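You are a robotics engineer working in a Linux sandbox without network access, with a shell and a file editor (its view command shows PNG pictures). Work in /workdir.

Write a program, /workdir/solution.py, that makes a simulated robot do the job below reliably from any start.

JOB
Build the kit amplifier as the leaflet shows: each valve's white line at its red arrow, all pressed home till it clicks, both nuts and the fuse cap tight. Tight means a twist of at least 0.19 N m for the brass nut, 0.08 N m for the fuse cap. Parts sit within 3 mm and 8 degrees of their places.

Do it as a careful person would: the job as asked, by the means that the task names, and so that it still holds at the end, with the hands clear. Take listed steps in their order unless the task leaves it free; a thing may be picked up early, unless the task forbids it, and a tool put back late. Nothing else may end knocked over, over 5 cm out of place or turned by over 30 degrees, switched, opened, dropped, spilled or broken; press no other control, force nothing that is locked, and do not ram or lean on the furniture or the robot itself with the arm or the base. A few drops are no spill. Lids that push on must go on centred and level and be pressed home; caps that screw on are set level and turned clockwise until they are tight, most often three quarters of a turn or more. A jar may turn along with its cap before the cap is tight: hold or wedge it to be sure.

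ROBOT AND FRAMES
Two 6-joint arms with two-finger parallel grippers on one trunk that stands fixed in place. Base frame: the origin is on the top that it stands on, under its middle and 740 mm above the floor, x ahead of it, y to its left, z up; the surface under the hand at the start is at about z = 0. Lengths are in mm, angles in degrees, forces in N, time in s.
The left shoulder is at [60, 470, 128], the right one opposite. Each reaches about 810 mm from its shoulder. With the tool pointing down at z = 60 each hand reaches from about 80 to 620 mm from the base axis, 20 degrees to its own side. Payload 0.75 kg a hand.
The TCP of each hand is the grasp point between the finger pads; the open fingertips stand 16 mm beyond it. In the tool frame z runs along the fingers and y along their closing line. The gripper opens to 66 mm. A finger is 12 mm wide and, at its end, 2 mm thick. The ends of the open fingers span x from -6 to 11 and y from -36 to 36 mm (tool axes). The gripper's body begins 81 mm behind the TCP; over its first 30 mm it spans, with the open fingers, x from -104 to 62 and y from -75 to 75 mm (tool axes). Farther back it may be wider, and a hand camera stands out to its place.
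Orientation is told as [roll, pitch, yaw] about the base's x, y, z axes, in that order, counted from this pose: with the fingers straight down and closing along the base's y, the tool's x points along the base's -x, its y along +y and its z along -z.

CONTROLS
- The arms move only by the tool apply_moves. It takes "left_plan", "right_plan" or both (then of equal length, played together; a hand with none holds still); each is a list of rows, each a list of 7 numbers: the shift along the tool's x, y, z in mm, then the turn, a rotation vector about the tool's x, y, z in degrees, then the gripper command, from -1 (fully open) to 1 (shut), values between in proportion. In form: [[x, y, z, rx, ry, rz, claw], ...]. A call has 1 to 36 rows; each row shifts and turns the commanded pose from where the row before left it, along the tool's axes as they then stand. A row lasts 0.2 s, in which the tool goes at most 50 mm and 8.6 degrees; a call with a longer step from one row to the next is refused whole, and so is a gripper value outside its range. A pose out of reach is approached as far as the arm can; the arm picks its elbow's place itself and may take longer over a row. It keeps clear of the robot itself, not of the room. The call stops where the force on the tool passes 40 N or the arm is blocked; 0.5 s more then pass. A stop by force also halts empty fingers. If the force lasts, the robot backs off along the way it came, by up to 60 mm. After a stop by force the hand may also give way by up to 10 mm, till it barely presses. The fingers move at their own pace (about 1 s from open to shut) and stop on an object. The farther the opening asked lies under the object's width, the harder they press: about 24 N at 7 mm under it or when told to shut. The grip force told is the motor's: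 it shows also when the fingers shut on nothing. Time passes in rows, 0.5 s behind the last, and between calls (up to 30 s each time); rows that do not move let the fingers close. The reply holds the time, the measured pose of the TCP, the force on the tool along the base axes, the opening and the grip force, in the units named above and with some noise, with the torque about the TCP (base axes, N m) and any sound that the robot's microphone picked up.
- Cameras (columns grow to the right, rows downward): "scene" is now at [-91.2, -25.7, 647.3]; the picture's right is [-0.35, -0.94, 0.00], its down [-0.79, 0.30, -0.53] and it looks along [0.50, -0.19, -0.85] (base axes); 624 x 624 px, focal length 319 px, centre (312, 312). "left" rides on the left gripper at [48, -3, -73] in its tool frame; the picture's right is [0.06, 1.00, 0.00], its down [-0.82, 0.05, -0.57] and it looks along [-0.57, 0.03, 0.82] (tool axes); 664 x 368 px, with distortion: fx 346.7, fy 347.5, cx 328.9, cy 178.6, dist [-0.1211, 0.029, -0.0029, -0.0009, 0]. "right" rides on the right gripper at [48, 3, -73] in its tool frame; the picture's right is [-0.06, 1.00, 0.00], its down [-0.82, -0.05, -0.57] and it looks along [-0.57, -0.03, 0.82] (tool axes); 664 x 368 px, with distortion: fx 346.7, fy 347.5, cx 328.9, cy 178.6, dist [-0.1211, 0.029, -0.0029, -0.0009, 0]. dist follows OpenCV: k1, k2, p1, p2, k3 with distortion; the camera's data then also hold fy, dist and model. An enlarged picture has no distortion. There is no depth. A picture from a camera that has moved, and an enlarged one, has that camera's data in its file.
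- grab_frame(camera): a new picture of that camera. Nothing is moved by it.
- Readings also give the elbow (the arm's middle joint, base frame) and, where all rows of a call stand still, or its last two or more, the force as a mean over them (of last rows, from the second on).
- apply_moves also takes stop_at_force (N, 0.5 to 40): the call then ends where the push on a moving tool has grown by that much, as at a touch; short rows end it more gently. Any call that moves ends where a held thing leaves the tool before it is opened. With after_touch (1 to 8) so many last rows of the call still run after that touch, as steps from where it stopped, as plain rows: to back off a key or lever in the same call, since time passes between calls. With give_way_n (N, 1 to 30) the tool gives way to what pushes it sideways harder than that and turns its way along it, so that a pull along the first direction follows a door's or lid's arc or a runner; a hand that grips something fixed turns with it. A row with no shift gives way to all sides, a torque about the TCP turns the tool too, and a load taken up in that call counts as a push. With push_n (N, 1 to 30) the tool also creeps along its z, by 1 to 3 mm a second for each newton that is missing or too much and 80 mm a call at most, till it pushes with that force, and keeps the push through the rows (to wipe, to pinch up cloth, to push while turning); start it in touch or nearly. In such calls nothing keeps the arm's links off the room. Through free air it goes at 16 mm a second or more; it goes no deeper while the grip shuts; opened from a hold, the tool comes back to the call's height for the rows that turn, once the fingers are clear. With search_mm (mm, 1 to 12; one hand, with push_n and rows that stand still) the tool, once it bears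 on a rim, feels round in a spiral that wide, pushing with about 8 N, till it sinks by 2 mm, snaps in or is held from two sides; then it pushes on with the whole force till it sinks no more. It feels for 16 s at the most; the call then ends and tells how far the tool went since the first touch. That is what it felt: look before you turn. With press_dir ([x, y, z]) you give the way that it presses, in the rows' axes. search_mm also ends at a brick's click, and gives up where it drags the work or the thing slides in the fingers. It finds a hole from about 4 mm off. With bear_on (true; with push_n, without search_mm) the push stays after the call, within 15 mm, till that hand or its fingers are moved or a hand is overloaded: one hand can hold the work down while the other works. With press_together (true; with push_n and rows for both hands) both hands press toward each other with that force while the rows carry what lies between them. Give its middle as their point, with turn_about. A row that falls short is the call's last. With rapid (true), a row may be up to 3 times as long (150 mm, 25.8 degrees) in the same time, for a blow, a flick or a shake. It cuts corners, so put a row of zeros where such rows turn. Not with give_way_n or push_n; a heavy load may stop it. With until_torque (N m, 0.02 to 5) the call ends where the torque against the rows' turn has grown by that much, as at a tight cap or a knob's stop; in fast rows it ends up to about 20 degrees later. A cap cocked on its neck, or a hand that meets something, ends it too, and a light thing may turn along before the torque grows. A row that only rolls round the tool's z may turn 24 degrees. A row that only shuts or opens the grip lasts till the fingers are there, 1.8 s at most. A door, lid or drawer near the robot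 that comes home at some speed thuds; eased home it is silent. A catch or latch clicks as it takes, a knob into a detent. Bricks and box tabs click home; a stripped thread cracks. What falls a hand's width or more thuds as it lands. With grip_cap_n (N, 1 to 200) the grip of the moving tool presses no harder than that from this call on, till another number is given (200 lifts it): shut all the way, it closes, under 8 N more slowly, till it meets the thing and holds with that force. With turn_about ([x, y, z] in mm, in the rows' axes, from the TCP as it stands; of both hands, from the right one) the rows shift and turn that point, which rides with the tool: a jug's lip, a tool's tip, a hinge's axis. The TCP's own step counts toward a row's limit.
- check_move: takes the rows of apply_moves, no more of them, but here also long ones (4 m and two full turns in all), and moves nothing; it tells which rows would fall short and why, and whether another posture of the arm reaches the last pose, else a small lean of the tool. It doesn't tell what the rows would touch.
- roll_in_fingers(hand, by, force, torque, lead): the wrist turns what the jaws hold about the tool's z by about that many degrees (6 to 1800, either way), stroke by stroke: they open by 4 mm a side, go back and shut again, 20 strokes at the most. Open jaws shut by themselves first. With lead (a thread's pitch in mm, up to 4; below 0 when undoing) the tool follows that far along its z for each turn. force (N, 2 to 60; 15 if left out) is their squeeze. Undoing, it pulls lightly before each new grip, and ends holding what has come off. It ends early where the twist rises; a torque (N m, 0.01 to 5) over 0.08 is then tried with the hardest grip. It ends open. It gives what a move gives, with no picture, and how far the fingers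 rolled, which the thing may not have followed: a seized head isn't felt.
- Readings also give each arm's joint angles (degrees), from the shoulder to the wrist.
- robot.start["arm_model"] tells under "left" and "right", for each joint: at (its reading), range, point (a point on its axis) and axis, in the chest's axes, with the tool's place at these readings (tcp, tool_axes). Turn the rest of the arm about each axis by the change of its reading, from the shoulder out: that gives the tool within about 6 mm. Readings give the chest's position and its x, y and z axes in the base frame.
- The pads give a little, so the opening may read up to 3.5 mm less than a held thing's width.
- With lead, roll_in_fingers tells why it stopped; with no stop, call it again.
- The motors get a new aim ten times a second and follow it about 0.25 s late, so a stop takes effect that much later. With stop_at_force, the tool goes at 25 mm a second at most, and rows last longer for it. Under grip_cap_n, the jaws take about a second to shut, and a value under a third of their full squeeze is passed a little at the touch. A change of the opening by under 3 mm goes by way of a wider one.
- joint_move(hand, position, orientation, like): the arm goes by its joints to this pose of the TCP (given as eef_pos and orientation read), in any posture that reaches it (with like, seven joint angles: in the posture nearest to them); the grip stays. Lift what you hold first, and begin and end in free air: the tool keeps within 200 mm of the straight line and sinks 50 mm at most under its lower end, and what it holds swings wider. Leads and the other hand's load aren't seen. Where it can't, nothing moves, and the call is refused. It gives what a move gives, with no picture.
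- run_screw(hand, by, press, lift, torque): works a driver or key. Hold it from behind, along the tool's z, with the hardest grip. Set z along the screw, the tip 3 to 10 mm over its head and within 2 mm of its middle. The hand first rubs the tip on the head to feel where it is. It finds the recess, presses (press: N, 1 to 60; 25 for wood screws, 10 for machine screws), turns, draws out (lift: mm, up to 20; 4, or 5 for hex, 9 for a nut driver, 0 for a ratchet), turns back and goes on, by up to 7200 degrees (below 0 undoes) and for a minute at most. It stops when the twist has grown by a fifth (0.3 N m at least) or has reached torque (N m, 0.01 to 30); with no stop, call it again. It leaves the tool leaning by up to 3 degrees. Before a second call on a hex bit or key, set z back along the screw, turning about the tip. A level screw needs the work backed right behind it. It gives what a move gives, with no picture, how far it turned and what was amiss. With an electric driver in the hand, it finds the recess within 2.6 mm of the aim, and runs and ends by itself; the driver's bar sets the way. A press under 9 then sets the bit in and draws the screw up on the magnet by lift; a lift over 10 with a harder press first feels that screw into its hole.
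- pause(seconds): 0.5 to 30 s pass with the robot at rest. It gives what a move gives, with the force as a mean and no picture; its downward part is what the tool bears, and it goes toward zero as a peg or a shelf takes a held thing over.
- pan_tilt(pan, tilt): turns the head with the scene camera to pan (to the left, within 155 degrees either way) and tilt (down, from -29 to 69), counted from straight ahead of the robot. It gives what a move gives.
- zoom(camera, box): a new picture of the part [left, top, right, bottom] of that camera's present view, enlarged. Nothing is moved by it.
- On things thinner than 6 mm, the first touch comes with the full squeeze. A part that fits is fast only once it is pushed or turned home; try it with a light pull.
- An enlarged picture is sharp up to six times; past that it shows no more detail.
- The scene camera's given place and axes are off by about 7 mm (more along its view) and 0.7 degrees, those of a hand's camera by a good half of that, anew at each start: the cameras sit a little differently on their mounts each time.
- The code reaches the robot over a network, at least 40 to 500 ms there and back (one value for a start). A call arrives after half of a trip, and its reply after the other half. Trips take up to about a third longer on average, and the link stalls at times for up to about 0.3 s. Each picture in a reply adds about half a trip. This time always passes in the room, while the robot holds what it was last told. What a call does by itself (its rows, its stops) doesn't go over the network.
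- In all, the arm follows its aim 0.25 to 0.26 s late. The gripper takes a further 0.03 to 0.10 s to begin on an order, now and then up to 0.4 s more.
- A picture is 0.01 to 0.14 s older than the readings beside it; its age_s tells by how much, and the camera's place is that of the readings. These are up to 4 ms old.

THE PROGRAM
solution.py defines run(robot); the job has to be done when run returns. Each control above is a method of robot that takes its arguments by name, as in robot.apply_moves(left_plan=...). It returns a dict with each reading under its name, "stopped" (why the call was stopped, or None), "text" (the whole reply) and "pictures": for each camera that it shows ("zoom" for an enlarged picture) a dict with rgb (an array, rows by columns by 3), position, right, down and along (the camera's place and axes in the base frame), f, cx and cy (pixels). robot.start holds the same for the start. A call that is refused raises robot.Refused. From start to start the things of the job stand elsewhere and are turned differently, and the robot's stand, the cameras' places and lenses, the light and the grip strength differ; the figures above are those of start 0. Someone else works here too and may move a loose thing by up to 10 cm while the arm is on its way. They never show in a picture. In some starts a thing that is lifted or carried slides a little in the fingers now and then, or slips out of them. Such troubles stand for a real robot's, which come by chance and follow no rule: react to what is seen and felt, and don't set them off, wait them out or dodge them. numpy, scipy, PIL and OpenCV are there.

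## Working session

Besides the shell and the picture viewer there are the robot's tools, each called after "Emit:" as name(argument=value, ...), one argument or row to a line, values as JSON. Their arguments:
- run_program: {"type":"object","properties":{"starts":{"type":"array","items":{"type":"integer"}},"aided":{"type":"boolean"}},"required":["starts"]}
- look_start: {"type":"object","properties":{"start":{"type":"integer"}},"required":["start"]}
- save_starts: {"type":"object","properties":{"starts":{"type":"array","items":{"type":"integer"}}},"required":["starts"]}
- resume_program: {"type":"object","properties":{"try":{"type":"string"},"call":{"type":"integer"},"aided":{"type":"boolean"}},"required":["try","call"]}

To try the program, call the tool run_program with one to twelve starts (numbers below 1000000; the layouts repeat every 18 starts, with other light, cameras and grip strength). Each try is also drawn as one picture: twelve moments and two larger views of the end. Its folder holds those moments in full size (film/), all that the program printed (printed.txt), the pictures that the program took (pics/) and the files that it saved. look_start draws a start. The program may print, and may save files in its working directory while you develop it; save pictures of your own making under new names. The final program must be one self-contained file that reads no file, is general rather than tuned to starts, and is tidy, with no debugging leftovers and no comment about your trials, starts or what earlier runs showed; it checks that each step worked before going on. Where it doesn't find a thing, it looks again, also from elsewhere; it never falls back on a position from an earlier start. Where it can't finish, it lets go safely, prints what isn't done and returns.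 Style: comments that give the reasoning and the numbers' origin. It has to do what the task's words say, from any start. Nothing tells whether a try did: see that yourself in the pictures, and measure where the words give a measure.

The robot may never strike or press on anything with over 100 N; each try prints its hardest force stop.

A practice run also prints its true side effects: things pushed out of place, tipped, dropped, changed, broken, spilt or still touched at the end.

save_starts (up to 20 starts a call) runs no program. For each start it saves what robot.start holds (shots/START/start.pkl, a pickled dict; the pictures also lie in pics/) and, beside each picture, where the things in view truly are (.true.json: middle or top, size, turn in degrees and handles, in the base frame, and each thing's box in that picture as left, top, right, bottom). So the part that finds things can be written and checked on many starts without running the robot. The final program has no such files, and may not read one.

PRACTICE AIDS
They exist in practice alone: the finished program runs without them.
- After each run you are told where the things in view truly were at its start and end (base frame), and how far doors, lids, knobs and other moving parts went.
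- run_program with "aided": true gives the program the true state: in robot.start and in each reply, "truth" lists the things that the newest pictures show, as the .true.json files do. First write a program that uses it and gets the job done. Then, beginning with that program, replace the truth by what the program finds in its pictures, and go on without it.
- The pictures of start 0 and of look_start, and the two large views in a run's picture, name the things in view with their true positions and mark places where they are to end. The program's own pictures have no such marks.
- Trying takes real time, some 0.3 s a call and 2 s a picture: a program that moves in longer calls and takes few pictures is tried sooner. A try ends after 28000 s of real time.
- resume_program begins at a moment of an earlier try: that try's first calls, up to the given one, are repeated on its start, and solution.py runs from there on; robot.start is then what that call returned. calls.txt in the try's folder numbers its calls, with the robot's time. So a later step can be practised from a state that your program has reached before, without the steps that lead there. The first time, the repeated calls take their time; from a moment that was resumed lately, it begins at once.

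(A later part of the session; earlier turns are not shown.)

Emit:
run_program(
  starts=[155,173,137,119,171,144,160,150],
  aided=true,
)

```text
start 155: the program ran to its end; ended at 362 s after 231 calls; force stops 0; side effects: none; picture: runs/030_start155/film.png
truly, at the start (base frame, mm): amplifier chassis middle [211.0, -126.0, 54.0], turned 86.0 degrees; output transformer middle [409.0, 33.0, 22.0], turned -64.0 degrees; output transformer middle [393.0, 125.0, 22.0], turned -128.0 degrees; fuse middle [310.0, -471.0, 20.0], turned -90.0 degrees; brass nut middle [70.0, 78.0, 7.0], turned 91.0 degrees; brass nut middle [118.0, 84.0, 7.0], turned 149.0 degrees; plug-in capacitor middle [113.0, 230.0, 29.0], turned 74.0 degrees; plug-in capacitor middle [334.0, 303.0, 29.0], turned 43.0 degrees; rectifier valve middle [395.0, -405.0, 57.0], turned -75.0 degrees; small valve middle [253.0, -333.0, 29.0], turned 68.0 degrees; small valve middle [349.0, -447.0, 10.0], turned -161.0 degrees; valve shield middle [366.0, -200.0, 24.0], turned -133.0 degrees; valve shield middle [433.0, -238.0, 24.0], turned -70.0 degrees; power valve middle [395.0, -339.0, 53.0], turned -65.0 degrees; power valve middle [565.0, -407.0, 48.0], turned -93.0 degrees; fuse cap middle [135.0, -575.0, 15.0], turned 28.0 degrees
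truly, at the end (base frame, mm): amplifier chassis middle [211.0, -126.0, 54.0], turned 86.0 degrees; output transformer middle [409.0, 33.0, 22.0], turned -64.0 degrees; output transformer middle [393.0, 125.0, 22.0], turned -128.0 degrees; brass nut middle [70.0, 78.0, 7.0], turned 91.0 degrees; brass nut middle [118.0, 84.0, 7.0], turned 149.0 degrees; plug-in capacitor middle [113.0, 230.0, 29.0], turned 74.0 degrees; plug-in capacitor middle [334.0, 303.0, 29.0], turned 43.0 degrees; rectifier valve middle [395.0, -405.0, 57.0], turned -75.0 degrees; small valve middle [253.0, -333.0, 29.0], turned 68.0 degrees; small valve middle [349.0, -447.0, 10.0], turned -161.0 degrees; valve shield middle [366.0, -200.0, 24.0], turned -133.0 degrees; valve shield middle [433.0, -238.0, 24.0], turned -70.0 degrees; power valve middle [395.0, -339.0, 53.0], turned -65.0 degrees; power valve middle [565.0, -407.0, 48.0], turned -93.0 degrees; fuse cap middle [287.0, -16.0, 75.0], turned -93.0 degrees; pointer knob middle [219.0, 186.0, 10.0], turned -153.0 degrees
fuse cap: the fuse cap is not where it was seen
fuse cap: the fuse cap is not where it was seen
real 535 cpu 33 sim 361 calls 231 began 12:46 rss 426

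start 173: the program ran to its end; ended at 306 s after 177 calls; force stops 0; side effects: none; picture: runs/030_start173/film.png
truly, at the start (base frame, mm): amplifier chassis middle [211.0, -126.0, 54.0], turned 86.0 degrees; output transformer middle [409.0, 33.0, 22.0], turned -64.0 degrees; output transformer middle [393.0, 125.0, 22.0], turned -128.0 degrees; fuse middle [310.0, -471.0, 20.0], turned -90.0 degrees; brass nut middle [70.0, 78.0, 7.0], turned 91.0 degrees; brass nut middle [118.0, 84.0, 7.0], turned 149.0 degrees; plug-in capacitor middle [113.0, 230.0, 29.0], turned 74.0 degrees; plug-in capacitor middle [334.0, 303.0, 29.0], turned 43.0 degrees; rectifier valve middle [395.0, -405.0, 57.0], turned -75.0 degrees; small valve middle [253.0, -333.0, 29.0], turned 68.0 degrees; small valve middle [349.0, -447.0, 10.0], turned -161.0 degrees; valve shield middle [366.0, -200.0, 24.0], turned -133.0 degrees; valve shield middle [433.0, -238.0, 24.0], turned -70.0 degrees; power valve middle [395.0, -339.0, 53.0], turned -65.0 degrees; power valve middle [565.0, -407.0, 48.0], turned -93.0 degrees; fuse cap middle [135.0, -575.0, 15.0], turned 28.0 degrees
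truly, at the end (base frame, mm): amplifier chassis middle [211.0, -126.0, 54.0], turned 86.0 degrees; output transformer middle [409.0, 33.0, 22.0], turned -64.0 degrees; output transformer middle [393.0, 125.0, 22.0], turned -128.0 degrees; brass nut middle [70.0, 78.0, 7.0], turned 91.0 degrees; brass nut middle [118.0, 84.0, 7.0], turned 149.0 degrees; plug-in capacitor middle [113.0, 230.0, 29.0], turned 74.0 degrees; plug-in capacitor middle [334.0, 303.0, 29.0], turned 43.0 degrees; rectifier valve middle [395.0, -405.0, 57.0], turned -75.0 degrees; small valve middle [253.0, -333.0, 29.0], turned 68.0 degrees; small valve middle [349.0, -447.0, 10.0], turned -161.0 degrees; valve shield middle [366.0, -200.0, 24.0], turned -133.0 degrees; valve shield middle [433.0, -238.0, 24.0], turned -70.0 degrees; power valve middle [395.0, -339.0, 53.0], turned -65.0 degrees; power valve middle [565.0, -407.0, 48.0], turned -93.0 degrees; fuse cap middle [287.0, -16.0, 75.0], turned -49.0 degrees; pointer knob middle [219.0, 186.0, 10.0], turned -153.0 degrees
real 450 cpu 29 sim 305 calls 177 began 12:46 rss 304

start 137: the program ran to its end; ended at 448 s after 297 calls; force stops 0; side effects: none; picture: runs/030_start137/film.png
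truly, at the start (base frame, mm): amplifier chassis middle [211.0, -126.0, 54.0], turned 86.0 degrees; output transformer middle [409.0, 33.0, 22.0], turned -64.0 degrees; output transformer middle [393.0, 125.0, 22.0], turned -128.0 degrees; fuse middle [310.0, -471.0, 20.0], turned -90.0 degrees; brass nut middle [70.0, 78.0, 7.0], turned 91.0 degrees; brass nut middle [118.0, 84.0, 7.0], turned 149.0 degrees; plug-in capacitor middle [113.0, 230.0, 29.0], turned 74.0 degrees; plug-in capacitor middle [334.0, 303.0, 29.0], turned 43.0 degrees; rectifier valve middle [395.0, -405.0, 57.0], turned -75.0 degrees; small valve middle [253.0, -333.0, 29.0], turned 68.0 degrees; small valve middle [349.0, -447.0, 10.0], turned -161.0 degrees; valve shield middle [366.0, -200.0, 24.0], turned -133.0 degrees; valve shield middle [433.0, -238.0, 24.0], turned -70.0 degrees; power valve middle [395.0, -339.0, 53.0], turned -65.0 degrees; power valve middle [565.0, -407.0, 48.0], turned -93.0 degrees; fuse cap middle [135.0, -575.0, 15.0], turned 28.0 degrees
truly, at the end (base frame, mm): amplifier chassis middle [211.0, -126.0, 54.0], turned 86.0 degrees; output transformer middle [409.0, 33.0, 22.0], turned -64.0 degrees; output transformer middle [393.0, 125.0, 22.0], turned -128.0 degrees; fuse middle [287.0, -16.0, 70.0], turned 55.0 degrees; brass nut middle [70.0, 78.0, 7.0], turned 91.0 degrees; brass nut middle [118.0, 84.0, 7.0], turned 149.0 degrees; plug-in capacitor middle [113.0, 230.0, 29.0], turned 74.0 degrees; plug-in capacitor middle [334.0, 303.0, 29.0], turned 43.0 degrees; rectifier valve middle [395.0, -405.0, 57.0], turned -75.0 degrees; small valve middle [253.0, -333.0, 29.0], turned 68.0 degrees; small valve middle [349.0, -447.0, 10.0], turned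 -161.0 degrees; valve shield middle [405.0, -273.0, 24.0], turned -129.0 degrees; valve shield middle [433.0, -238.0, 24.0], turned -70.0 degrees; power valve middle [395.0, -339.0, 53.0], turned -65.0 degrees; power valve middle [565.0, -407.0, 48.0], turned -93.0 degrees; fuse cap middle [135.0, -575.0, 15.0], turned 28.0 degrees
fuse cap: the fuse cap is not where it was seen
fuse cap: the fuse cap is not where it was seen
fuse cap: the fuse cap is not where it was seen
fuse cap: the fuse cap is not where it was seen
fuse cap: the fuse cap is not where it was seen
fuse cap: the fingers do not hold the fuse cap
fuse cap: the fingers do not hold the fuse cap
fuse cap: the fuse cap is not where it was seen
fuse cap: the fuse cap is not where it was seen
fuse cap: the fuse cap is not where it was seen
fuse cap: the fuse cap is not where it was seen
fuse cap: the fuse cap is not where it was seen
Not done: fuse cap
real 716 cpu 116 sim 448 calls 297 began 12:46 rss 464

start 119: the program ran to its end; ended at 355 s after 227 calls; force stops 0; side effects: none; picture: runs/030_start119/film.png
truly, at the start (base frame, mm): amplifier chassis middle [211.0, -126.0, 54.0], turned 86.0 degrees; output transformer middle [409.0, 33.0, 22.0], turned -64.0 degrees; output transformer middle [393.0, 125.0, 22.0], turned -128.0 degrees; fuse middle [310.0, -471.0, 20.0], turned -90.0 degrees; brass nut middle [70.0, 78.0, 7.0], turned 91.0 degrees; brass nut middle [118.0, 84.0, 7.0], turned 149.0 degrees; plug-in capacitor middle [113.0, 230.0, 29.0], turned 74.0 degrees; plug-in capacitor middle [334.0, 303.0, 29.0], turned 43.0 degrees; rectifier valve middle [395.0, -405.0, 57.0], turned -75.0 degrees; small valve middle [253.0, -333.0, 29.0], turned 68.0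 degrees; small valve middle [349.0, -447.0, 10.0], turned -161.0 degrees; valve shield middle [366.0, -200.0, 24.0], turned -133.0 degrees; valve shield middle [433.0, -238.0, 24.0], turned -70.0 degrees; power valve middle [395.0, -339.0, 53.0], turned -65.0 degrees; power valve middle [565.0, -407.0, 48.0], turned -93.0 degrees; fuse cap middle [135.0, -575.0, 15.0], turned 28.0 degrees
truly, at the end (base frame, mm): amplifier chassis middle [211.0, -126.0, 54.0], turned 86.0 degrees; output transformer middle [409.0, 33.0, 22.0], turned -64.0 degrees; output transformer middle [393.0, 125.0, 22.0], turned -128.0 degrees; brass nut middle [70.0, 78.0, 7.0], turned 91.0 degrees; brass nut middle [118.0, 84.0, 7.0], turned 149.0 degrees; plug-in capacitor middle [113.0, 230.0, 29.0], turned 74.0 degrees; plug-in capacitor middle [334.0, 303.0, 29.0], turned 43.0 degrees; rectifier valve middle [395.0, -405.0, 57.0], turned -75.0 degrees; small valve middle [253.0, -333.0, 29.0], turned 68.0 degrees; small valve middle [349.0, -447.0, 10.0], turned -161.0 degrees; valve shield middle [366.0, -200.0, 24.0], turned -133.0 degrees; valve shield middle [433.0, -238.0, 24.0], turned -70.0 degrees; power valve middle [395.0, -339.0, 53.0], turned -65.0 degrees; power valve middle [565.0, -407.0, 48.0], turned -93.0 degrees; fuse cap middle [287.0, -16.0, 75.0], turned -166.0 degrees; pointer knob middle [219.0, 186.0, 10.0], turned -153.0 degrees
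fuse cap: the fuse cap is not where it was seen
fuse cap: the fuse cap is not where it was seen
fuse cap: the fingers do not hold the fuse cap
real 503 cpu 37 sim 355 calls 227 began 12:46 rss 440

start 171: the program ran to its end; ended at 270 s after 146 calls; force stops 0; side effects: none; picture: runs/030_start171/film.png
truly, at the start (base frame, mm): amplifier chassis middle [310.0, -70.0, 54.0], turned -90.0 degrees; output transformer middle [37.0, 200.0, 22.0], turned -52.0 degrees; output transformer middle [170.0, -100.0, 22.0], turned -1.0 degrees; fuse middle [310.0, -421.0, 20.0], turned -90.0 degrees; brass nut middle [81.0, -3.0, 7.0], turned -164.0 degrees; brass nut middle [374.0, 163.0, 7.0], turned 66.0 degrees; plug-in capacitor middle [460.0, 50.0, 29.0], turned -106.0 degrees; plug-in capacitor middle [457.0, -164.0, 29.0], turned -48.0 degrees; rectifier valve middle [528.0, -367.0, 51.0], turned 145.0 degrees; small valve middle [310.0, -289.0, 37.0], turned -110.0 degrees; small valve middle [310.0, -355.0, 37.0], turned -60.0 degrees; valve shield middle [455.0, -286.0, 24.0], turned 53.0 degrees; valve shield middle [422.0, -504.0, 24.0], turned 82.0 degrees; power valve middle [357.0, -277.0, 48.0], turned 129.0 degrees; power valve middle [473.0, -471.0, 48.0], turned -9.0 degrees; fuse cap middle [197.0, -424.0, 15.0], turned 117.0 degrees
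truly, at the end (base frame, mm): amplifier chassis middle [310.0, -70.0, 54.0], turned -90.0 degrees; output transformer middle [37.0, 200.0, 22.0], turned -52.0 degrees; output transformer middle [170.0, -100.0, 22.0], turned -1.0 degrees; fuse middle [310.0, -421.0, 20.0], turned -90.0 degrees; brass nut middle [81.0, -3.0, 7.0], turned -164.0 degrees; brass nut middle [374.0, 163.0, 7.0], turned 66.0 degrees; plug-in capacitor middle [460.0, 50.0, 29.0], turned -106.0 degrees; plug-in capacitor middle [457.0, -164.0, 29.0], turned -48.0 degrees; rectifier valve middle [528.0, -367.0, 51.0], turned 145.0 degrees; small valve middle [310.0, -289.0, 37.0], turned -110.0 degrees; small valve middle [310.0, -355.0, 37.0], turned -60.0 degrees; valve shield middle [455.0, -286.0, 24.0], turned 53.0 degrees; valve shield middle [422.0, -504.0, 24.0], turned 82.0 degrees; power valve middle [357.0, -277.0, 48.0], turned 129.0 degrees; power valve middle [473.0, -471.0, 48.0], turned -9.0 degrees; fuse cap middle [197.0, -424.0, 15.0], turned 117.0 degrees
pointer knob: the fingers do not hold the pointer knob
pointer knob: the fingers do not hold the pointer knob
real 363 cpu 22 sim 270 calls 146 began 12:46 rss 426

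start 144: the program ran to its end; ended at 323 s after 198 calls; force stops 0; side effects: none; picture: runs/030_start144/film.png
truly, at the start (base frame, mm): amplifier chassis middle [218.0, -177.0, 54.0], turned 2.0 degrees; output transformer middle [380.0, 12.0, 22.0], turned -87.0 degrees; output transformer middle [463.0, 98.0, 22.0], turned 137.0 degrees; fuse middle [310.0, -571.0, 20.0], turned -90.0 degrees; brass nut middle [249.0, -5.0, 7.0], turned 37.0 degrees; brass nut middle [121.0, 102.0, 7.0], turned 0.0 degrees; plug-in capacitor middle [493.0, 181.0, 29.0], turned -5.0 degrees; plug-in capacitor middle [156.0, -23.0, 29.0], turned -178.0 degrees; rectifier valve middle [435.0, -365.0, 51.0], turned 53.0 degrees; small valve middle [306.0, -335.0, 29.0], turned 123.0 degrees; small valve middle [358.0, -514.0, 19.0], turned -20.0 degrees; valve shield middle [363.0, -315.0, 24.0], turned 83.0 degrees; valve shield middle [176.0, -310.0, 24.0], turned 86.0 degrees; power valve middle [452.0, -422.0, 48.0], turned 0.0 degrees; power valve middle [518.0, -609.0, 48.0], turned 44.0 degrees; fuse cap middle [207.0, -534.0, 15.0], turned -130.0 degrees
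truly, at the end (base frame, mm): amplifier chassis middle [218.0, -177.0, 54.0], turned 2.0 degrees; output transformer middle [380.0, 12.0, 22.0], turned -87.0 degrees; output transformer middle [463.0, 98.0, 22.0], turned 137.0 degrees; fuse middle [310.0, -571.0, 20.0], turned -90.0 degrees; brass nut middle [249.0, -5.0, 7.0], turned 37.0 degrees; brass nut middle [121.0, 102.0, 7.0], turned 0.0 degrees; plug-in capacitor middle [493.0, 181.0, 29.0], turned -5.0 degrees; plug-in capacitor middle [156.0, -23.0, 29.0], turned -178.0 degrees; rectifier valve middle [435.0, -365.0, 51.0], turned 53.0 degrees; small valve middle [306.0, -335.0, 29.0], turned 123.0 degrees; small valve middle [358.0, -514.0, 19.0], turned -20.0 degrees; valve shield middle [363.0, -315.0, 24.0], turned 83.0 degrees; valve shield middle [176.0, -310.0, 24.0], turned 86.0 degrees; power valve middle [452.0, -422.0, 48.0], turned 0.0 degrees; power valve middle [518.0, -609.0, 48.0], turned 44.0 degrees; fuse cap middle [207.0, -534.0, 15.0], turned -130.0 degrees
lamp lens: the fingers do not hold the lamp lens
pointer knob: the fingers do not hold the pointer knob
real 440 cpu 31 sim 322 calls 198 began 12:46 rss 427

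start 160: the program ran to its end; ended at 362 s after 220 calls; force stops 0; side effects: none; picture: runs/030_start160/film.png
truly, at the start (base frame, mm): amplifier chassis middle [259.0, -37.0, 54.0], turned -2.0 degrees; output transformer middle [290.0, 350.0, 22.0], turned -149.0 degrees; output transformer middle [97.0, 230.0, 22.0], turned 165.0 degrees; brass nut middle [244.0, 114.0, 7.0], turned -109.0 degrees; brass nut middle [202.0, 181.0, 7.0], turned -60.0 degrees; plug-in capacitor middle [435.0, 165.0, 29.0], turned -17.0 degrees; plug-in capacitor middle [363.0, 416.0, 29.0], turned -169.0 degrees; rectifier valve middle [395.0, -305.0, 57.0], turned -75.0 degrees; small valve middle [194.0, -223.0, 29.0], turned -49.0 degrees; small valve middle [286.0, -180.0, 29.0], turned 83.0 degrees; valve shield middle [88.0, -288.0, 24.0], turned -125.0 degrees; valve shield middle [206.0, -496.0, 24.0], turned 7.0 degrees; power valve middle [352.0, -181.0, 48.0], turned -24.0 degrees; power valve middle [475.0, -354.0, 48.0], turned -24.0 degrees; fuse cap middle [273.0, -453.0, 15.0], turned 178.0 degrees; pointer knob middle [346.0, 132.0, 10.0], turned -85.0 degrees
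truly, at the end (base frame, mm): amplifier chassis middle [259.0, -37.0, 54.0], turned -2.0 degrees; output transformer middle [290.0, 350.0, 22.0], turned -149.0 degrees; output transformer middle [97.0, 230.0, 22.0], turned 165.0 degrees; brass nut middle [244.0, 114.0, 7.0], turned -109.0 degrees; brass nut middle [202.0, 181.0, 7.0], turned -60.0 degrees; plug-in capacitor middle [435.0, 165.0, 29.0], turned -17.0 degrees; plug-in capacitor middle [363.0, 416.0, 29.0], turned -169.0 degrees; rectifier valve middle [395.0, -305.0, 57.0], turned -75.0 degrees; small valve middle [194.0, -223.0, 29.0], turned -49.0 degrees; small valve middle [286.0, -180.0, 29.0], turned 83.0 degrees; valve shield middle [88.0, -288.0, 24.0], turned -125.0 degrees; valve shield middle [206.0, -496.0, 24.0], turned 7.0 degrees; power valve middle [352.0, -181.0, 48.0], turned -24.0 degrees; power valve middle [475.0, -354.0, 48.0], turned -24.0 degrees; fuse cap middle [372.0, -109.0, 75.0], turned 103.0 degrees; pointer knob middle [346.0, 132.0, 10.0], turned -85.0 degrees
fuse cap: the fingers do not hold the fuse cap
fuse cap: the fingers do not hold the fuse cap
real 501 cpu 21 sim 362 calls 220 began 12:46 rss 402

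start 150: the program ran to its end; ended at 332 s after 212 calls; force stops 0; side effects: none; picture: runs/030_start150/film.png
truly, at the start (base frame, mm): amplifier chassis middle [250.0, -67.0, 54.0], turned -88.0 degrees; output transformer middle [424.0, 224.0, 22.0], turned 126.0 degrees; output transformer middle [330.0, 169.0, 22.0], turned -29.0 degrees; brass nut middle [169.0, 138.0, 7.0], turned 31.0 degrees; brass nut middle [169.0, 232.0, 7.0], turned 28.0 degrees; plug-in capacitor middle [399.0, 94.0, 29.0], turned -31.0 degrees; plug-in capacitor middle [89.0, 130.0, 29.0], turned 55.0 degrees; rectifier valve middle [498.0, -351.0, 51.0], turned 13.0 degrees; small valve middle [260.0, -289.0, 37.0], turned -110.0 degrees; small valve middle [308.0, -379.0, 19.0], turned -120.0 degrees; valve shield middle [146.0, -369.0, 24.0], turned -102.0 degrees; valve shield middle [4.0, -130.0, 24.0], turned -120.0 degrees; power valve middle [412.0, -335.0, 48.0], turned 58.0 degrees; power valve middle [296.0, -501.0, 48.0], turned -153.0 degrees; fuse cap middle [209.0, -486.0, 15.0], turned -76.0 degrees; pointer knob middle [89.0, 326.0, 10.0], turned 43.0 degrees
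truly, at the end (base frame, mm): amplifier chassis middle [250.0, -67.0, 54.0], turned -88.0 degrees; output transformer middle [424.0, 224.0, 22.0], turned 126.0 degrees; output transformer middle [330.0, 169.0, 22.0], turned -29.0 degrees; fuse middle [260.0, -421.0, 20.0], turned -90.0 degrees; brass nut middle [169.0, 138.0, 7.0], turned 31.0 degrees; brass nut middle [169.0, 232.0, 7.0], turned 28.0 degrees; plug-in capacitor middle [399.0, 94.0, 29.0], turned -31.0 degrees; plug-in capacitor middle [89.0, 130.0, 29.0], turned 55.0 degrees; rectifier valve middle [498.0, -351.0, 51.0], turned 13.0 degrees; small valve middle [260.0, -289.0, 37.0], turned -110.0 degrees; small valve middle [308.0, -379.0, 19.0], turned -120.0 degrees; valve shield middle [146.0, -369.0, 24.0], turned -102.0 degrees; valve shield middle [4.0, -130.0, 24.0], turned -120.0 degrees; power valve middle [412.0, -335.0, 48.0], turned 58.0 degrees; power valve middle [296.0, -501.0, 48.0], turned -153.0 degrees; fuse cap middle [209.0, -486.0, 15.0], turned -76.0 degrees
lamp lens: the fingers do not hold the lamp lens
pointer knob: the fingers do not hold the pointer knob
pointer knob: the pointer knob is not where it was seen
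pointer knob: the pointer knob is not where it was seen
real 493 cpu 44 sim 332 calls 212 began 12:46 rss 441
```

```bash
cd /workdir && grep -h "END\|DROPPED" runs/030_start{171,144,160,150,119}/log.txt | cut -c1-150; grep -v "chassis \|dip\|hold \[\|SURVEY\|RECOVER\|nudge" runs/030_start137/log.txt | sed -n 8,80p | cut -c1-190; for s in 155 173 119; do grep -h "permits\|PICK fuse cap" runs/030_start$s/log.txt | cut -c1-120; done
```

```text
  99.2 #51 DROPPED at [473.1 195.3  49.9]
 149.3 #78 DROPPED at [557.1 267.7  89.9]
 269.6 #146 END pointer knob no truth
 269.6 #146 END pointer knob no truth
  86.8 #53 DROPPED at [ 266.5 -623.6   43.1]
 193.6 #118 DROPPED at [103.5  27.   45.7]
 322.5 #198 END lamp lens no truth
 322.5 #198 END pointer knob true-mine [59.7  2.3  0.6] yaw 3 tilt 0 z [53.0, 72.0]
 322.5 #198 END pointer knob true-mine [-0.3 -0.1  0.6] yaw 3 tilt 0 z [53.0, 72.0]
 138.1 #74 DROPPED at [ 345.  -514.1   91.3]
 183.5 #100 DROPPED at [ 493.9 -513.8   88.9]
 361.8 #220 END fuse no truth
 361.8 #220 END fuse cap true-mine [ 0.4 -0.  -0. ] yaw 105 tilt 0 z [60.0, 90.0]
  89.6 #51 DROPPED at [209.6  -3.5 103.4]
 159.8 #97 DROPPED at [208.   -3.  105.6]
 331.7 #212 END lamp lens no truth
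 331.7 #212 END pointer knob no truth
 331.7 #212 END pointer knob no truth
 197.8 #117 DROPPED at [ 254.8 -195.6  102.4]
 354.8 #227 END fuse no truth
 354.8 #227 END fuse cap true-mine [ 0.1  0.  -0. ] yaw 108 tilt 0 z [60.0, 90.0]
 119.6 #72    look confirm 0.59 moved(tool) [ 0.1 -0.1  0. ] turn 0.2 w 24.2 true-mine [ 0.1 -0.1  0. ] yaw -31 tilt 0 z [54.0, 86.0]
 119.6 #72    mounted true-mine [ 0.1  0.  -0. ] yaw -31 tilt 0 z [54.0, 86.0] likeness 0.57
 119.6 #72 PICK fuse cap left at [348.4 413.8  15. ] lean 0 tilt 12 open 39.0 score 0.52
 130.2 #75    look locate 0.27 moved(tool) [-1.7 10.4  0.4] turn 0.0 w 39.2 no truth
 130.2 #76 TROUBLE the fuse cap is not where it was seen ['locate', 'pick', 'deliver', 'advance', 'noisy']
 134.8 #87    missing [] racks 3 leaflets 2 fallen ['small valve'] min score 0.52
 134.8 #87 PICK fuse cap left at [348.4 413.9  15. ] lean 0 tilt 12 open 39.0 score 0.52
 145.0 #89    look locate 0.27 moved(tool) [-2.  10.2  0.5] turn 0.0 w 39.2 no truth
 145.0 #90 TROUBLE the fuse cap is not where it was seen ['locate', 'pick', 'deliver', 'advance', 'noisy']
 149.6 #101    missing [] racks 3 leaflets 2 fallen ['small valve'] min score 0.52
 149.6 #101 PICK fuse cap left at [348.3 413.9  15. ] lean 0 tilt 12 open 39.0 score 0.52
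 159.2 #103    look locate 0.24 moved(tool) [-2.2 10.3  0.5] turn 0.0 w 39.2 no truth
 159.2 #104 TROUBLE the fuse cap is not where it was seen ['locate', 'pick', 'deliver', 'advance', 'noisy']
 163.7 #115    missing [] racks 3 leaflets 2 fallen ['small valve'] min score 0.52
 163.7 #115 PICK fuse cap left at [348.3 413.9  15. ] lean 0 tilt 12 open 39.0 score 0.52
 173.0 #117    look locate 0.36 moved(tool) [-9.3 -2.4  2. ] turn 0.0 w 39.2 no truth
 173.0 #118 TROUBLE the fuse cap is not where it was seen ['locate', 'pick', 'deliver', 'advance', 'noisy']
 179.1 #129    missing ['fuse cap'] racks 3 leaflets 2 fallen ['small valve'] min score 0.63
 179.1 #129 SEARCH fuse cap
 192.4 #133 PICK fuse cap left at [284.2 390.2  16. ] lean 173 tilt 135 open 39.0 score 0.67
 197.8 #135    look locate 0.32 moved(tool) [-4.6  1.6 -3.3] turn 0.9 w 39.1 no truth
 197.8 #136 PICK fuse cap left at [282.3 435.1  15. ] lean 0 tilt 12 open 39.0 score 0.67
 206.7 #138    look locate 0.12 moved(tool) [-3.1  8.1  0.6] turn 0.0 w 39.1 no truth
 206.7 #139 TROUBLE the fuse cap is not where it was seen ['locate', 'pick', 'deliver', 'advance', 'noisy']
 214.1 #150    missing [] racks 3 leaflets 2 fallen ['small valve', 'fuse cap'] min score 0.63
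 214.1 #150 PICK fuse cap right at [216.9 -86.5  69.5] lean 149 tilt 135 open 39.0 score 0.85
 226.8 #152    look locate 0.23 moved(tool) [-11.4  -1.7  -2.7] turn 0.3 w 39.4 no truth
 226.8 #153 PICK fuse cap right at [219.9 -88.9  65. ] lean 0 tilt 12 open 39.0 score 0.85
 231.0 #155    look locate 0.50 moved(tool) [ 0.8 -2.6  0.2] turn 0.0 w 39.4 no truth
 231.0 #155 PICK fuse cap right at [218.8 -90.8  65. ] lean 180 tilt 135 open 39.0 score 0.85
 233.9 #157    look locate 0.52 moved(tool) [-9.5 -0.5 -9.2] turn 0.4 w 39.4 no truth
 233.9 #157 PICK fuse cap right at [232.4 -88.9  66.3] lean 180 tilt 135 open 39.0 score 0.85
 236.2 #159    look locate 0.39 moved(tool) [-4.1 -2.3 -3.3] turn 0.3 w 39.4 no truth
 242.4 #164 TROUBLE the fingers do not hold the fuse cap ['feel_hold', 'pick', 'deliver', 'advance', 'noisy']
 249.4 #177    missing ['fuse cap'] racks 3 leaflets 2 fallen ['small valve'] min score 0.63
 249.4 #177 SEARCH fuse cap
 266.1 #181 PICK fuse cap right at [ 317.9 -314.6   26.7] lean 89 tilt 60 open 39.0 score 0.79
 271.3 #183    look locate 0.44 moved(tool) [ 0.9  1.8 -0.6] turn 1.4 w 39.0 no truth
 279.1 #189 TROUBLE the fingers do not hold the fuse cap ['feel_hold', 'pick', 'deliver', 'advance', 'noisy']
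 285.7 #202    missing ['fuse cap'] racks 3 leaflets 2 fallen ['small valve'] min score 0.63
 285.7 #202 SEARCH fuse cap
 295.5 #204 PICK fuse cap right at [ 345.5 -174.6   10.8] lean 90 tilt 90 open 27.0 score 0.70
 302.8 #206    look locate 0.13 moved(tool) [-13.2   5.4   0.2] turn 0.2 w 26.4 no truth
 302.8 #208 TROUBLE the fuse cap is not where it was seen ['locate', 'pick', 'deliver', 'advance', 'noisy']
 310.9 #219    missing ['fuse cap'] racks 3 leaflets 2 fallen ['small valve'] min score 0.63
 310.9 #219 SEARCH fuse cap
 344.7 #231 PICK fuse cap right at [ 389.4 -469.7   31.6] lean 174 tilt 135 open 39.0 score 0.76
 348.5 #233    look locate 0.33 moved(tool) [-6.   2.3 -4.7] turn 0.6 w 38.5 no truth
 348.5 #234 PICK fuse cap right at [ 400.5 -470.6   32.1] lean 174 tilt 135 open 39.0 score 0.76
 355.2 #236    look locate 0.36 moved(tool) [ 1.3  3.3 -1.5] turn 0.1 w 38.5 no truth
 355.2 #238 TROUBLE the fuse cap is not where it was seen ['locate', 'pick', 'deliver', 'advance', 'noisy']
 363.3 #249    missing [] racks 3 leaflets 2 fallen ['small valve', 'fuse cap'] min score 0.63
 363.3 #249 PICK fuse cap right at [216.9 -86.6  69.3] lean 149 tilt 135 open 39.0 score 0.85
 377.8 #251    look locate 0.06 moved(tool) [ 7.3  0.5 -2.5] turn 0.4 w 38.5 no truth
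 377.8 #253 TROUBLE the fuse cap is not where it was seen ['locate', 'pick', 'deliver', 'advance', 'noisy']
 386.0 #264    missing ['fuse cap'] racks 3 leaflets 2 fallen ['small valve'] min score 0.63
 386.0 #264 SEARCH fuse cap
 398.9 #268 PICK fuse cap right at [ 389.1 -470.7   31.6] lean 176 tilt 135 open 39.0 score 0.75
 403.2 #270    look locate 0.50 moved(tool) [-10.1   3.4  -9.4] turn 0.3 w 38.4 no truth
 403.2 #271 PICK fuse cap right at [ 399.6 -474.9   32.4] lean 171 tilt 135 open 39.0 score 0.75
 409.9 #273    look locate 0.29 moved(tool) [ 1.4  2.6 -1.6] turn 0.2 w 38.4 no truth
 409.9 #275 TROUBLE the fuse cap is not where it was seen ['locate', 'pick', 'deliver', 'advance', 'noisy']
 419.1 #286    missing ['fuse cap'] racks 3 leaflets 2 fallen ['small valve'] min score 0.63
 419.1 #286 SEARCH fuse cap
 428.9 #288 PICK fuse cap right at [ 389.5 -471.3   31.6] lean 178 tilt 135 open 39.0 score 0.79
 433.3 #290    look locate 0.51 moved(tool) [-10.2   3.8  -9.3] turn 0.3 w 38.8 no truth
 433.3 #291 PICK fuse cap right at [ 400.2 -476.2   32.3] lean 171 tilt 135 open 39.0 score 0.79
 440.6 #293    look locate 0.15 moved(tool) [-6.2 14.5  8.2] turn 0.2 w 38.8 no truth
 440.6 #295 TROUBLE the fuse cap is not where it was seen ['locate', 'pick', 'deliver', 'advance', 'noisy']
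 448.1 #297 END fuse true-mine [ 0.1  0.  -0. ] yaw -31 tilt 0 z [54.0, 86.0]
 112.3 #60 PICK fuse cap left at [346.9 414.7  15. ] lean 0 tilt 12 open 39.0 score 0.52
 128.6 #75 PICK fuse cap left at [346.9 414.7  15. ] lean 0 tilt 12 open 39.0 score 0.52
 164.6 #95     permits False r 133 z 33 lean 25
 164.6 #96     permits False r 133 z 33 lean 25
 164.6 #97     permits True r 134 z 22 lean 45
 164.6 #98     permits False r 133 z 23 lean 25
 164.6 #99     permits True r 134 z 22 lean 45
 164.6 #100     permits False r 133 z 23 lean 25
 164.6 #101     permits False r 131 z 35 lean 25
 164.6 #102     permits True r 134 z 28 lean 45
 164.6 #103     permits False r 133 z 22 lean 45
 164.6 #104     permits True r 134 z 17 lean 45
 164.6 #104 PICK fuse cap right at [ 133.8 -571.9   15. ] lean 0 tilt 45 open 30.0 score 0.74
 198.5 #119 PICK fuse cap right at [  44.6 -244.2   15. ] lean 0 tilt 0 open 39.0 score 0.74
 142.5 #69     permits True r 135 z 33 lean 25
 142.5 #70     permits False r 135 z 23 lean 25
 142.5 #71     permits False r 134 z 33 lean 25
 142.5 #72     permits True r 134 z 33 lean 25
 142.5 #73     permits False r 131 z 31 lean 25
 142.5 #74     permits False r 132 z 35 lean 25
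 142.5 #75     permits True r 135 z 22 lean 45
 142.5 #76     permits False r 134 z 23 lean 25
 142.5 #77     permits True r 134 z 23 lean 25
 142.5 #77 PICK fuse cap right at [ 135.  -571.8   15. ] lean 0 tilt 25 open 30.0 score 0.85
 112.4 #61 PICK fuse cap left at [348.3 414.8  15. ] lean 0 tilt 12 open 39.0 score 0.60
 128.8 #76 PICK fuse cap left at [348.3 414.8  15. ] lean 0 tilt 12 open 39.0 score 0.60
 165.3 #96     permits False r 134 z 23 lean 25
 165.3 #97     permits True r 134 z 33 lean 25
 165.3 #98     permits False r 133 z 33 lean 25
 165.3 #99     permits False r 133 z 33 lean 25
 165.3 #100     permits True r 134 z 22 lean 45
 165.3 #101     permits False r 131 z 35 lean 25
 165.3 #102     permits False r 130 z 31 lean 25
 165.3 #103     permits True r 134 z 22 lean 45
 168.8 #105     permits True r 135 z 17 lean 45
 168.8 #105 PICK fuse cap right at [ 132.4 -572.9   15. ] lean 0 tilt 25 open 30.0 score 0.80
 209.3 #131 PICK fuse cap right at [ 248.7 -190.3   65. ] lean 0 tilt 0 open 39.0 score 0.90
```

```bash
cd /workdir && for s in 160 150 144 171; do echo == $s; sed -n '/DROPPED/,$p' runs/030_start$s/log.txt | grep "PICK\|locate\|TROUBLE\|SEARCH\|confirm\|inserted" | sed 's/moved(tool)//; s/open.*score/sc/' | cut -c1-130; done
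```

```text
== 160
 145.3 #75 TROUBLE the fingers do not hold the fuse cap ['feel_hold', 'check_hold', 'mount', 'dropping', 'deliver']
 153.8 #88 PICK fuse cap right at [ 329.3 -512.7   15. ] lean 0 tilt 0 sc 0.88
 164.9 #90    look locate 0.66  [-0.3  2.4  0. ] turn 0.0 w 38.8 true-mine [ 2.3 -1.   0.1] yaw 80 tilt 0 z [0.0, 30.0]
 190.1 #101 TROUBLE the fingers do not hold the fuse cap ['feel_hold', 'check_hold', 'mount', 'dropping', 'deliver']
 198.7 #114 PICK fuse cap right at [ 514.7 -514.9   15. ] lean 0 tilt 0 sc 0.90
 209.1 #116    look locate 0.65  [ 0.2  2.  -0. ] turn 0.0 w 39.0 true-mine [ 1.2 -1.   0.1] yaw 1 tilt 0 z [0.0, 30.0]
 239.2 #133    inserted True [] tool lean 1
 243.8 #138    look confirm 0.69  [ 0.1  0.3 -0.1] turn 0.7 w 38.7 true-mine [ 0.6  0.2 -0.1] yaw 102 tilt 0 z [63.0, 93.0]
== 150
  93.7 #52 TROUBLE the fingers do not hold the lamp lens ['feel_hold', 'check_hold', 'mount', 'dropping', 'deliver']
 101.9 #65 PICK lamp lens left at [212.3 -10.3  58.5] lean 0 tilt 0 sc 0.92
 114.7 #67    look locate 0.81  [-1.6  0.5 -0. ] turn 0.0 w 35.8 no truth
 134.6 #80    inserted True ['snap'] tool lean 0
 137.7 #84    look confirm 0.77  [-0.6  0.2 -0.2] turn 0.3 w 35.8 no truth
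 137.7 #85 PICK pointer knob left at [236.6 299.    9.4] lean 0 tilt 0 sc 0.90
 143.1 #87    look locate 0.79  [ 1.6 -1.9 -0. ] turn 0.0 w 44.8 no truth
 163.7 #98 TROUBLE the fingers do not hold the pointer knob ['feel_hold', 'check_hold', 'mount', 'dropping', 'deliver']
 179.8 #113 PICK pointer knob left at [ 97.9 324.5   9.3] lean 0 tilt 0 sc 0.90
 186.2 #115    look locate 0.72  [-4.1 -1.5 -0. ] turn 0.0 w 35.9 true-mine [0.2 1.7 0.7] yaw 43 tilt 0 z [0.0, 19.0]
 186.2 #116 PICK pointer knob left at [ 95.7 320.7   9.4] lean 0 tilt 12 sc 0.90
 192.2 #118    look locate 0.70  [-0.8  1.2  0.1] turn 0.0 w 35.9 true-mine [0.7 0.2 0.7] yaw 2 tilt 0 z [0.0, 19.0]
 242.0 #150    inserted True ['snap', 'snap'] tool lean 13
 245.9 #155    look confirm 0.68  [-0.6  0.1  0. ] turn 0.3 w 45.8 no truth
 245.9 #155 PICK pointer knob right at [ 342.7 -422.3   29.7] lean 90 tilt 25 sc 0.69
 259.2 #158    look locate 0.22  [-0.6 -0.1 -0.1] turn 0.4 w 45.1 no truth
 259.2 #160 TROUBLE the pointer knob is not where it was seen ['locate', 'pick', 'deliver', 'advance', 'noisy']
 267.8 #171 PICK pointer knob right at [ 342.7 -422.3   29.7] lean 90 tilt 45 sc 0.69
 277.8 #173    look locate -0.19  [-8.   0.4 -7.9] turn 0.2 w 45.1 no truth
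 277.8 #175 TROUBLE the pointer knob is not where it was seen ['locate', 'pick', 'deliver', 'advance', 'noisy']
 284.9 #186 PICK pointer knob right at [207.4  -0.8  59.3] lean 0 tilt 0 sc 0.93
 297.1 #188    look locate 0.74  [-0.1  0.3  0. ] turn 0.0 w 45.1 no truth
 323.9 #206    inserted True ['snap'] tool lean 1
 326.9 #210    look confirm 0.74  [-0.3 -0.1 -0.3] turn 1.0 w 45.0 no truth
== 144
  95.4 #55 TROUBLE the fingers do not hold the lamp lens ['feel_hold', 'check_hold', 'mount', 'dropping', 'deliver']
 101.7 #68 PICK lamp lens right at [ 271.8 -625.1    8.5] lean 0 tilt 0 sc 0.89
 112.2 #70    look locate 0.79  [-3.8 -2.   0. ] turn 0.0 w 35.9 no truth
 138.6 #86    inserted True ['snap'] tool lean 0
 141.4 #90    look confirm 0.73  [ 0.2  0.3 -0.1] turn 0.2 w 35.8 no truth
 141.4 #90 PICK pointer knob left at [213.3 128.6   9.4] lean 0 tilt 0 sc 0.89
 150.2 #93    look locate 0.79  [-1.9  0.3 -0. ] turn 0.0 w 45.0 no truth
 150.2 #93 PICK pointer knob left at [215.2 128.9   9.4] lean 0 tilt 0 sc 0.89
 152.5 #95    look locate 0.80  [ 0.2  0.1 -0. ] turn 0.0 w 45.0 no truth
 170.0 #106 PICK pointer knob right at [104.1  23.7   9.3] lean 0 tilt 0 sc 0.89
 182.0 #109    look locate 0.74  [-0.3  0.7 -0. ] turn 0.0 w 44.8 no truth
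 191.2 #116 TROUBLE out of reach ['reach', 'route', 'travel', 'dropping', 'deliver']
 198.1 #119 TROUBLE the fingers do not hold the pointer knob ['feel_hold', 'check_hold', 'mount', 'dropping', 'deliver']
 204.2 #132 PICK pointer knob right at [105.1  23.3   9.3] lean 0 tilt 0 sc 0.89
 215.0 #134    look locate 0.75  [-0.6  0.5 -0. ] turn 0.0 w 45.0 no truth
 215.0 #134 PICK pointer knob right at [105.7  23.8   9.4] lean 0 tilt 0 sc 0.89
 217.2 #136    look locate 0.74  [ 0.5  0.4 -0. ] turn 0.0 w 45.0 no truth
 238.5 #151    inserted True ['snap', 'snap'] tool lean 1
 241.3 #155    look confirm 0.73  [-0.   0.1 -0.3] turn 1.0 w 45.7 no truth
 241.3 #155 PICK pointer knob left at [416.9 210.8   9.3] lean 0 tilt 0 sc 0.81
 251.8 #158    look locate 0.75  [ 0.8 -0.4 -0. ] turn 0.0 w 44.7 true-mine [-0.3  0.1  0.5] yaw -23 tilt 0 z [0.0, 19.0]
 251.8 #158 PICK pointer knob left at [417.6 211.4   9.4] lean 0 tilt 0 sc 0.81
 258.7 #160    look locate 0.71  [-2.2  1.8 -0. ] turn 0.0 w 44.7 true-mine [-1.9 -2.2  0.4] yaw 1 tilt 0 z [0.0, 19.0]
 282.6 #175 PICK pointer knob right at [105.1  26.8   9.3] lean 0 tilt 0 sc 0.81
 294.5 #178    look locate 0.74  [-1.5  1.4 -0. ] turn 0.0 w 44.9 true-mine [-1.5 -1.8  0.5] yaw -4 tilt 0 z [0.0, 19.0]
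 315.4 #192    inserted True ['snap', 'snap', 'snap'] tool lean 0
 318.2 #196    look confirm 0.72  [-0.   0.2 -0.2] turn 0.8 w 46.0 true-mine [-0.1 -0.1  0.5] yaw 3 tilt 0 z [53.0, 72.0]
== 171
 103.9 #52 TROUBLE the fingers do not hold the pointer knob ['feel_hold', 'check_hold', 'mount', 'dropping', 'deliver']
 112.3 #65 PICK pointer knob left at [475.3 194.5   9.4] lean 0 tilt 0 sc 0.86
 125.7 #67    look locate 0.74  [ 0.1  2.2 -0.1] turn 0.0 w 45.0 true-mine [ 1.3 -0.7  0.6] yaw -101 tilt 0 z [0.0, 19.0]
 125.7 #67 PICK pointer knob left at [473.1 194.    9.4] lean 0 tilt 12 sc 0.86
 132.7 #69    look locate 0.72  [-1.2  0.5  0.2] turn 0.0 w 45.0 true-mine [0.6 0.5 0.5] yaw 2 tilt 0 z [0.0, 19.0]
 154.5 #79 TROUBLE the fingers do not hold the pointer knob ['feel_hold', 'check_hold', 'mount', 'dropping', 'deliver']
 163.0 #92 PICK pointer knob left at [371.8 339.8   9.4] lean 0 tilt 0 sc 0.89
 174.5 #94    look locate 0.78  [-0.  -2.4 -0. ] turn 0.0 w 45.0 no truth
 174.5 #94 PICK pointer knob left at [370.6 337.7   9.4] lean 0 tilt 12 sc 0.89
 180.6 #96    look locate 0.72  [-1.7  0.2  0.3] turn 0.0 w 45.0 no truth
 210.7 #112    inserted True ['snap'] tool lean 13
 214.0 #116    look confirm 0.68  [-0.5  0.1 -0.2] turn 1.4 w 45.2 no truth
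 214.0 #116 PICK pointer knob left at [568.6 250.6   9.3] lean 0 tilt 12 sc 0.86
 220.4 #118    look locate 0.57  [ 1.4 -1.4 -0.3] turn 0.0 w 45.2 true-mine [ 0.8 -0.6  0.6] yaw -86 tilt 0 z [0.0, 19.0]
 220.4 #118 PICK pointer knob left at [567.  249.4   9.4] lean 0 tilt 12 sc 0.86
 223.8 #120    look locate 0.52  [-0.1 -0.7 -0. ] turn 0.0 w 45.2 true-mine [ 1.2 -0.1  0.6] yaw -0 tilt 0 z [0.0, 19.0]
 258.8 #140    inserted True ['snap', 'snap'] tool lean 13
 262.2 #144    look confirm 0.69  [-0.5  0.2 -0.3] turn 1.4 w 45.6 no truth
```

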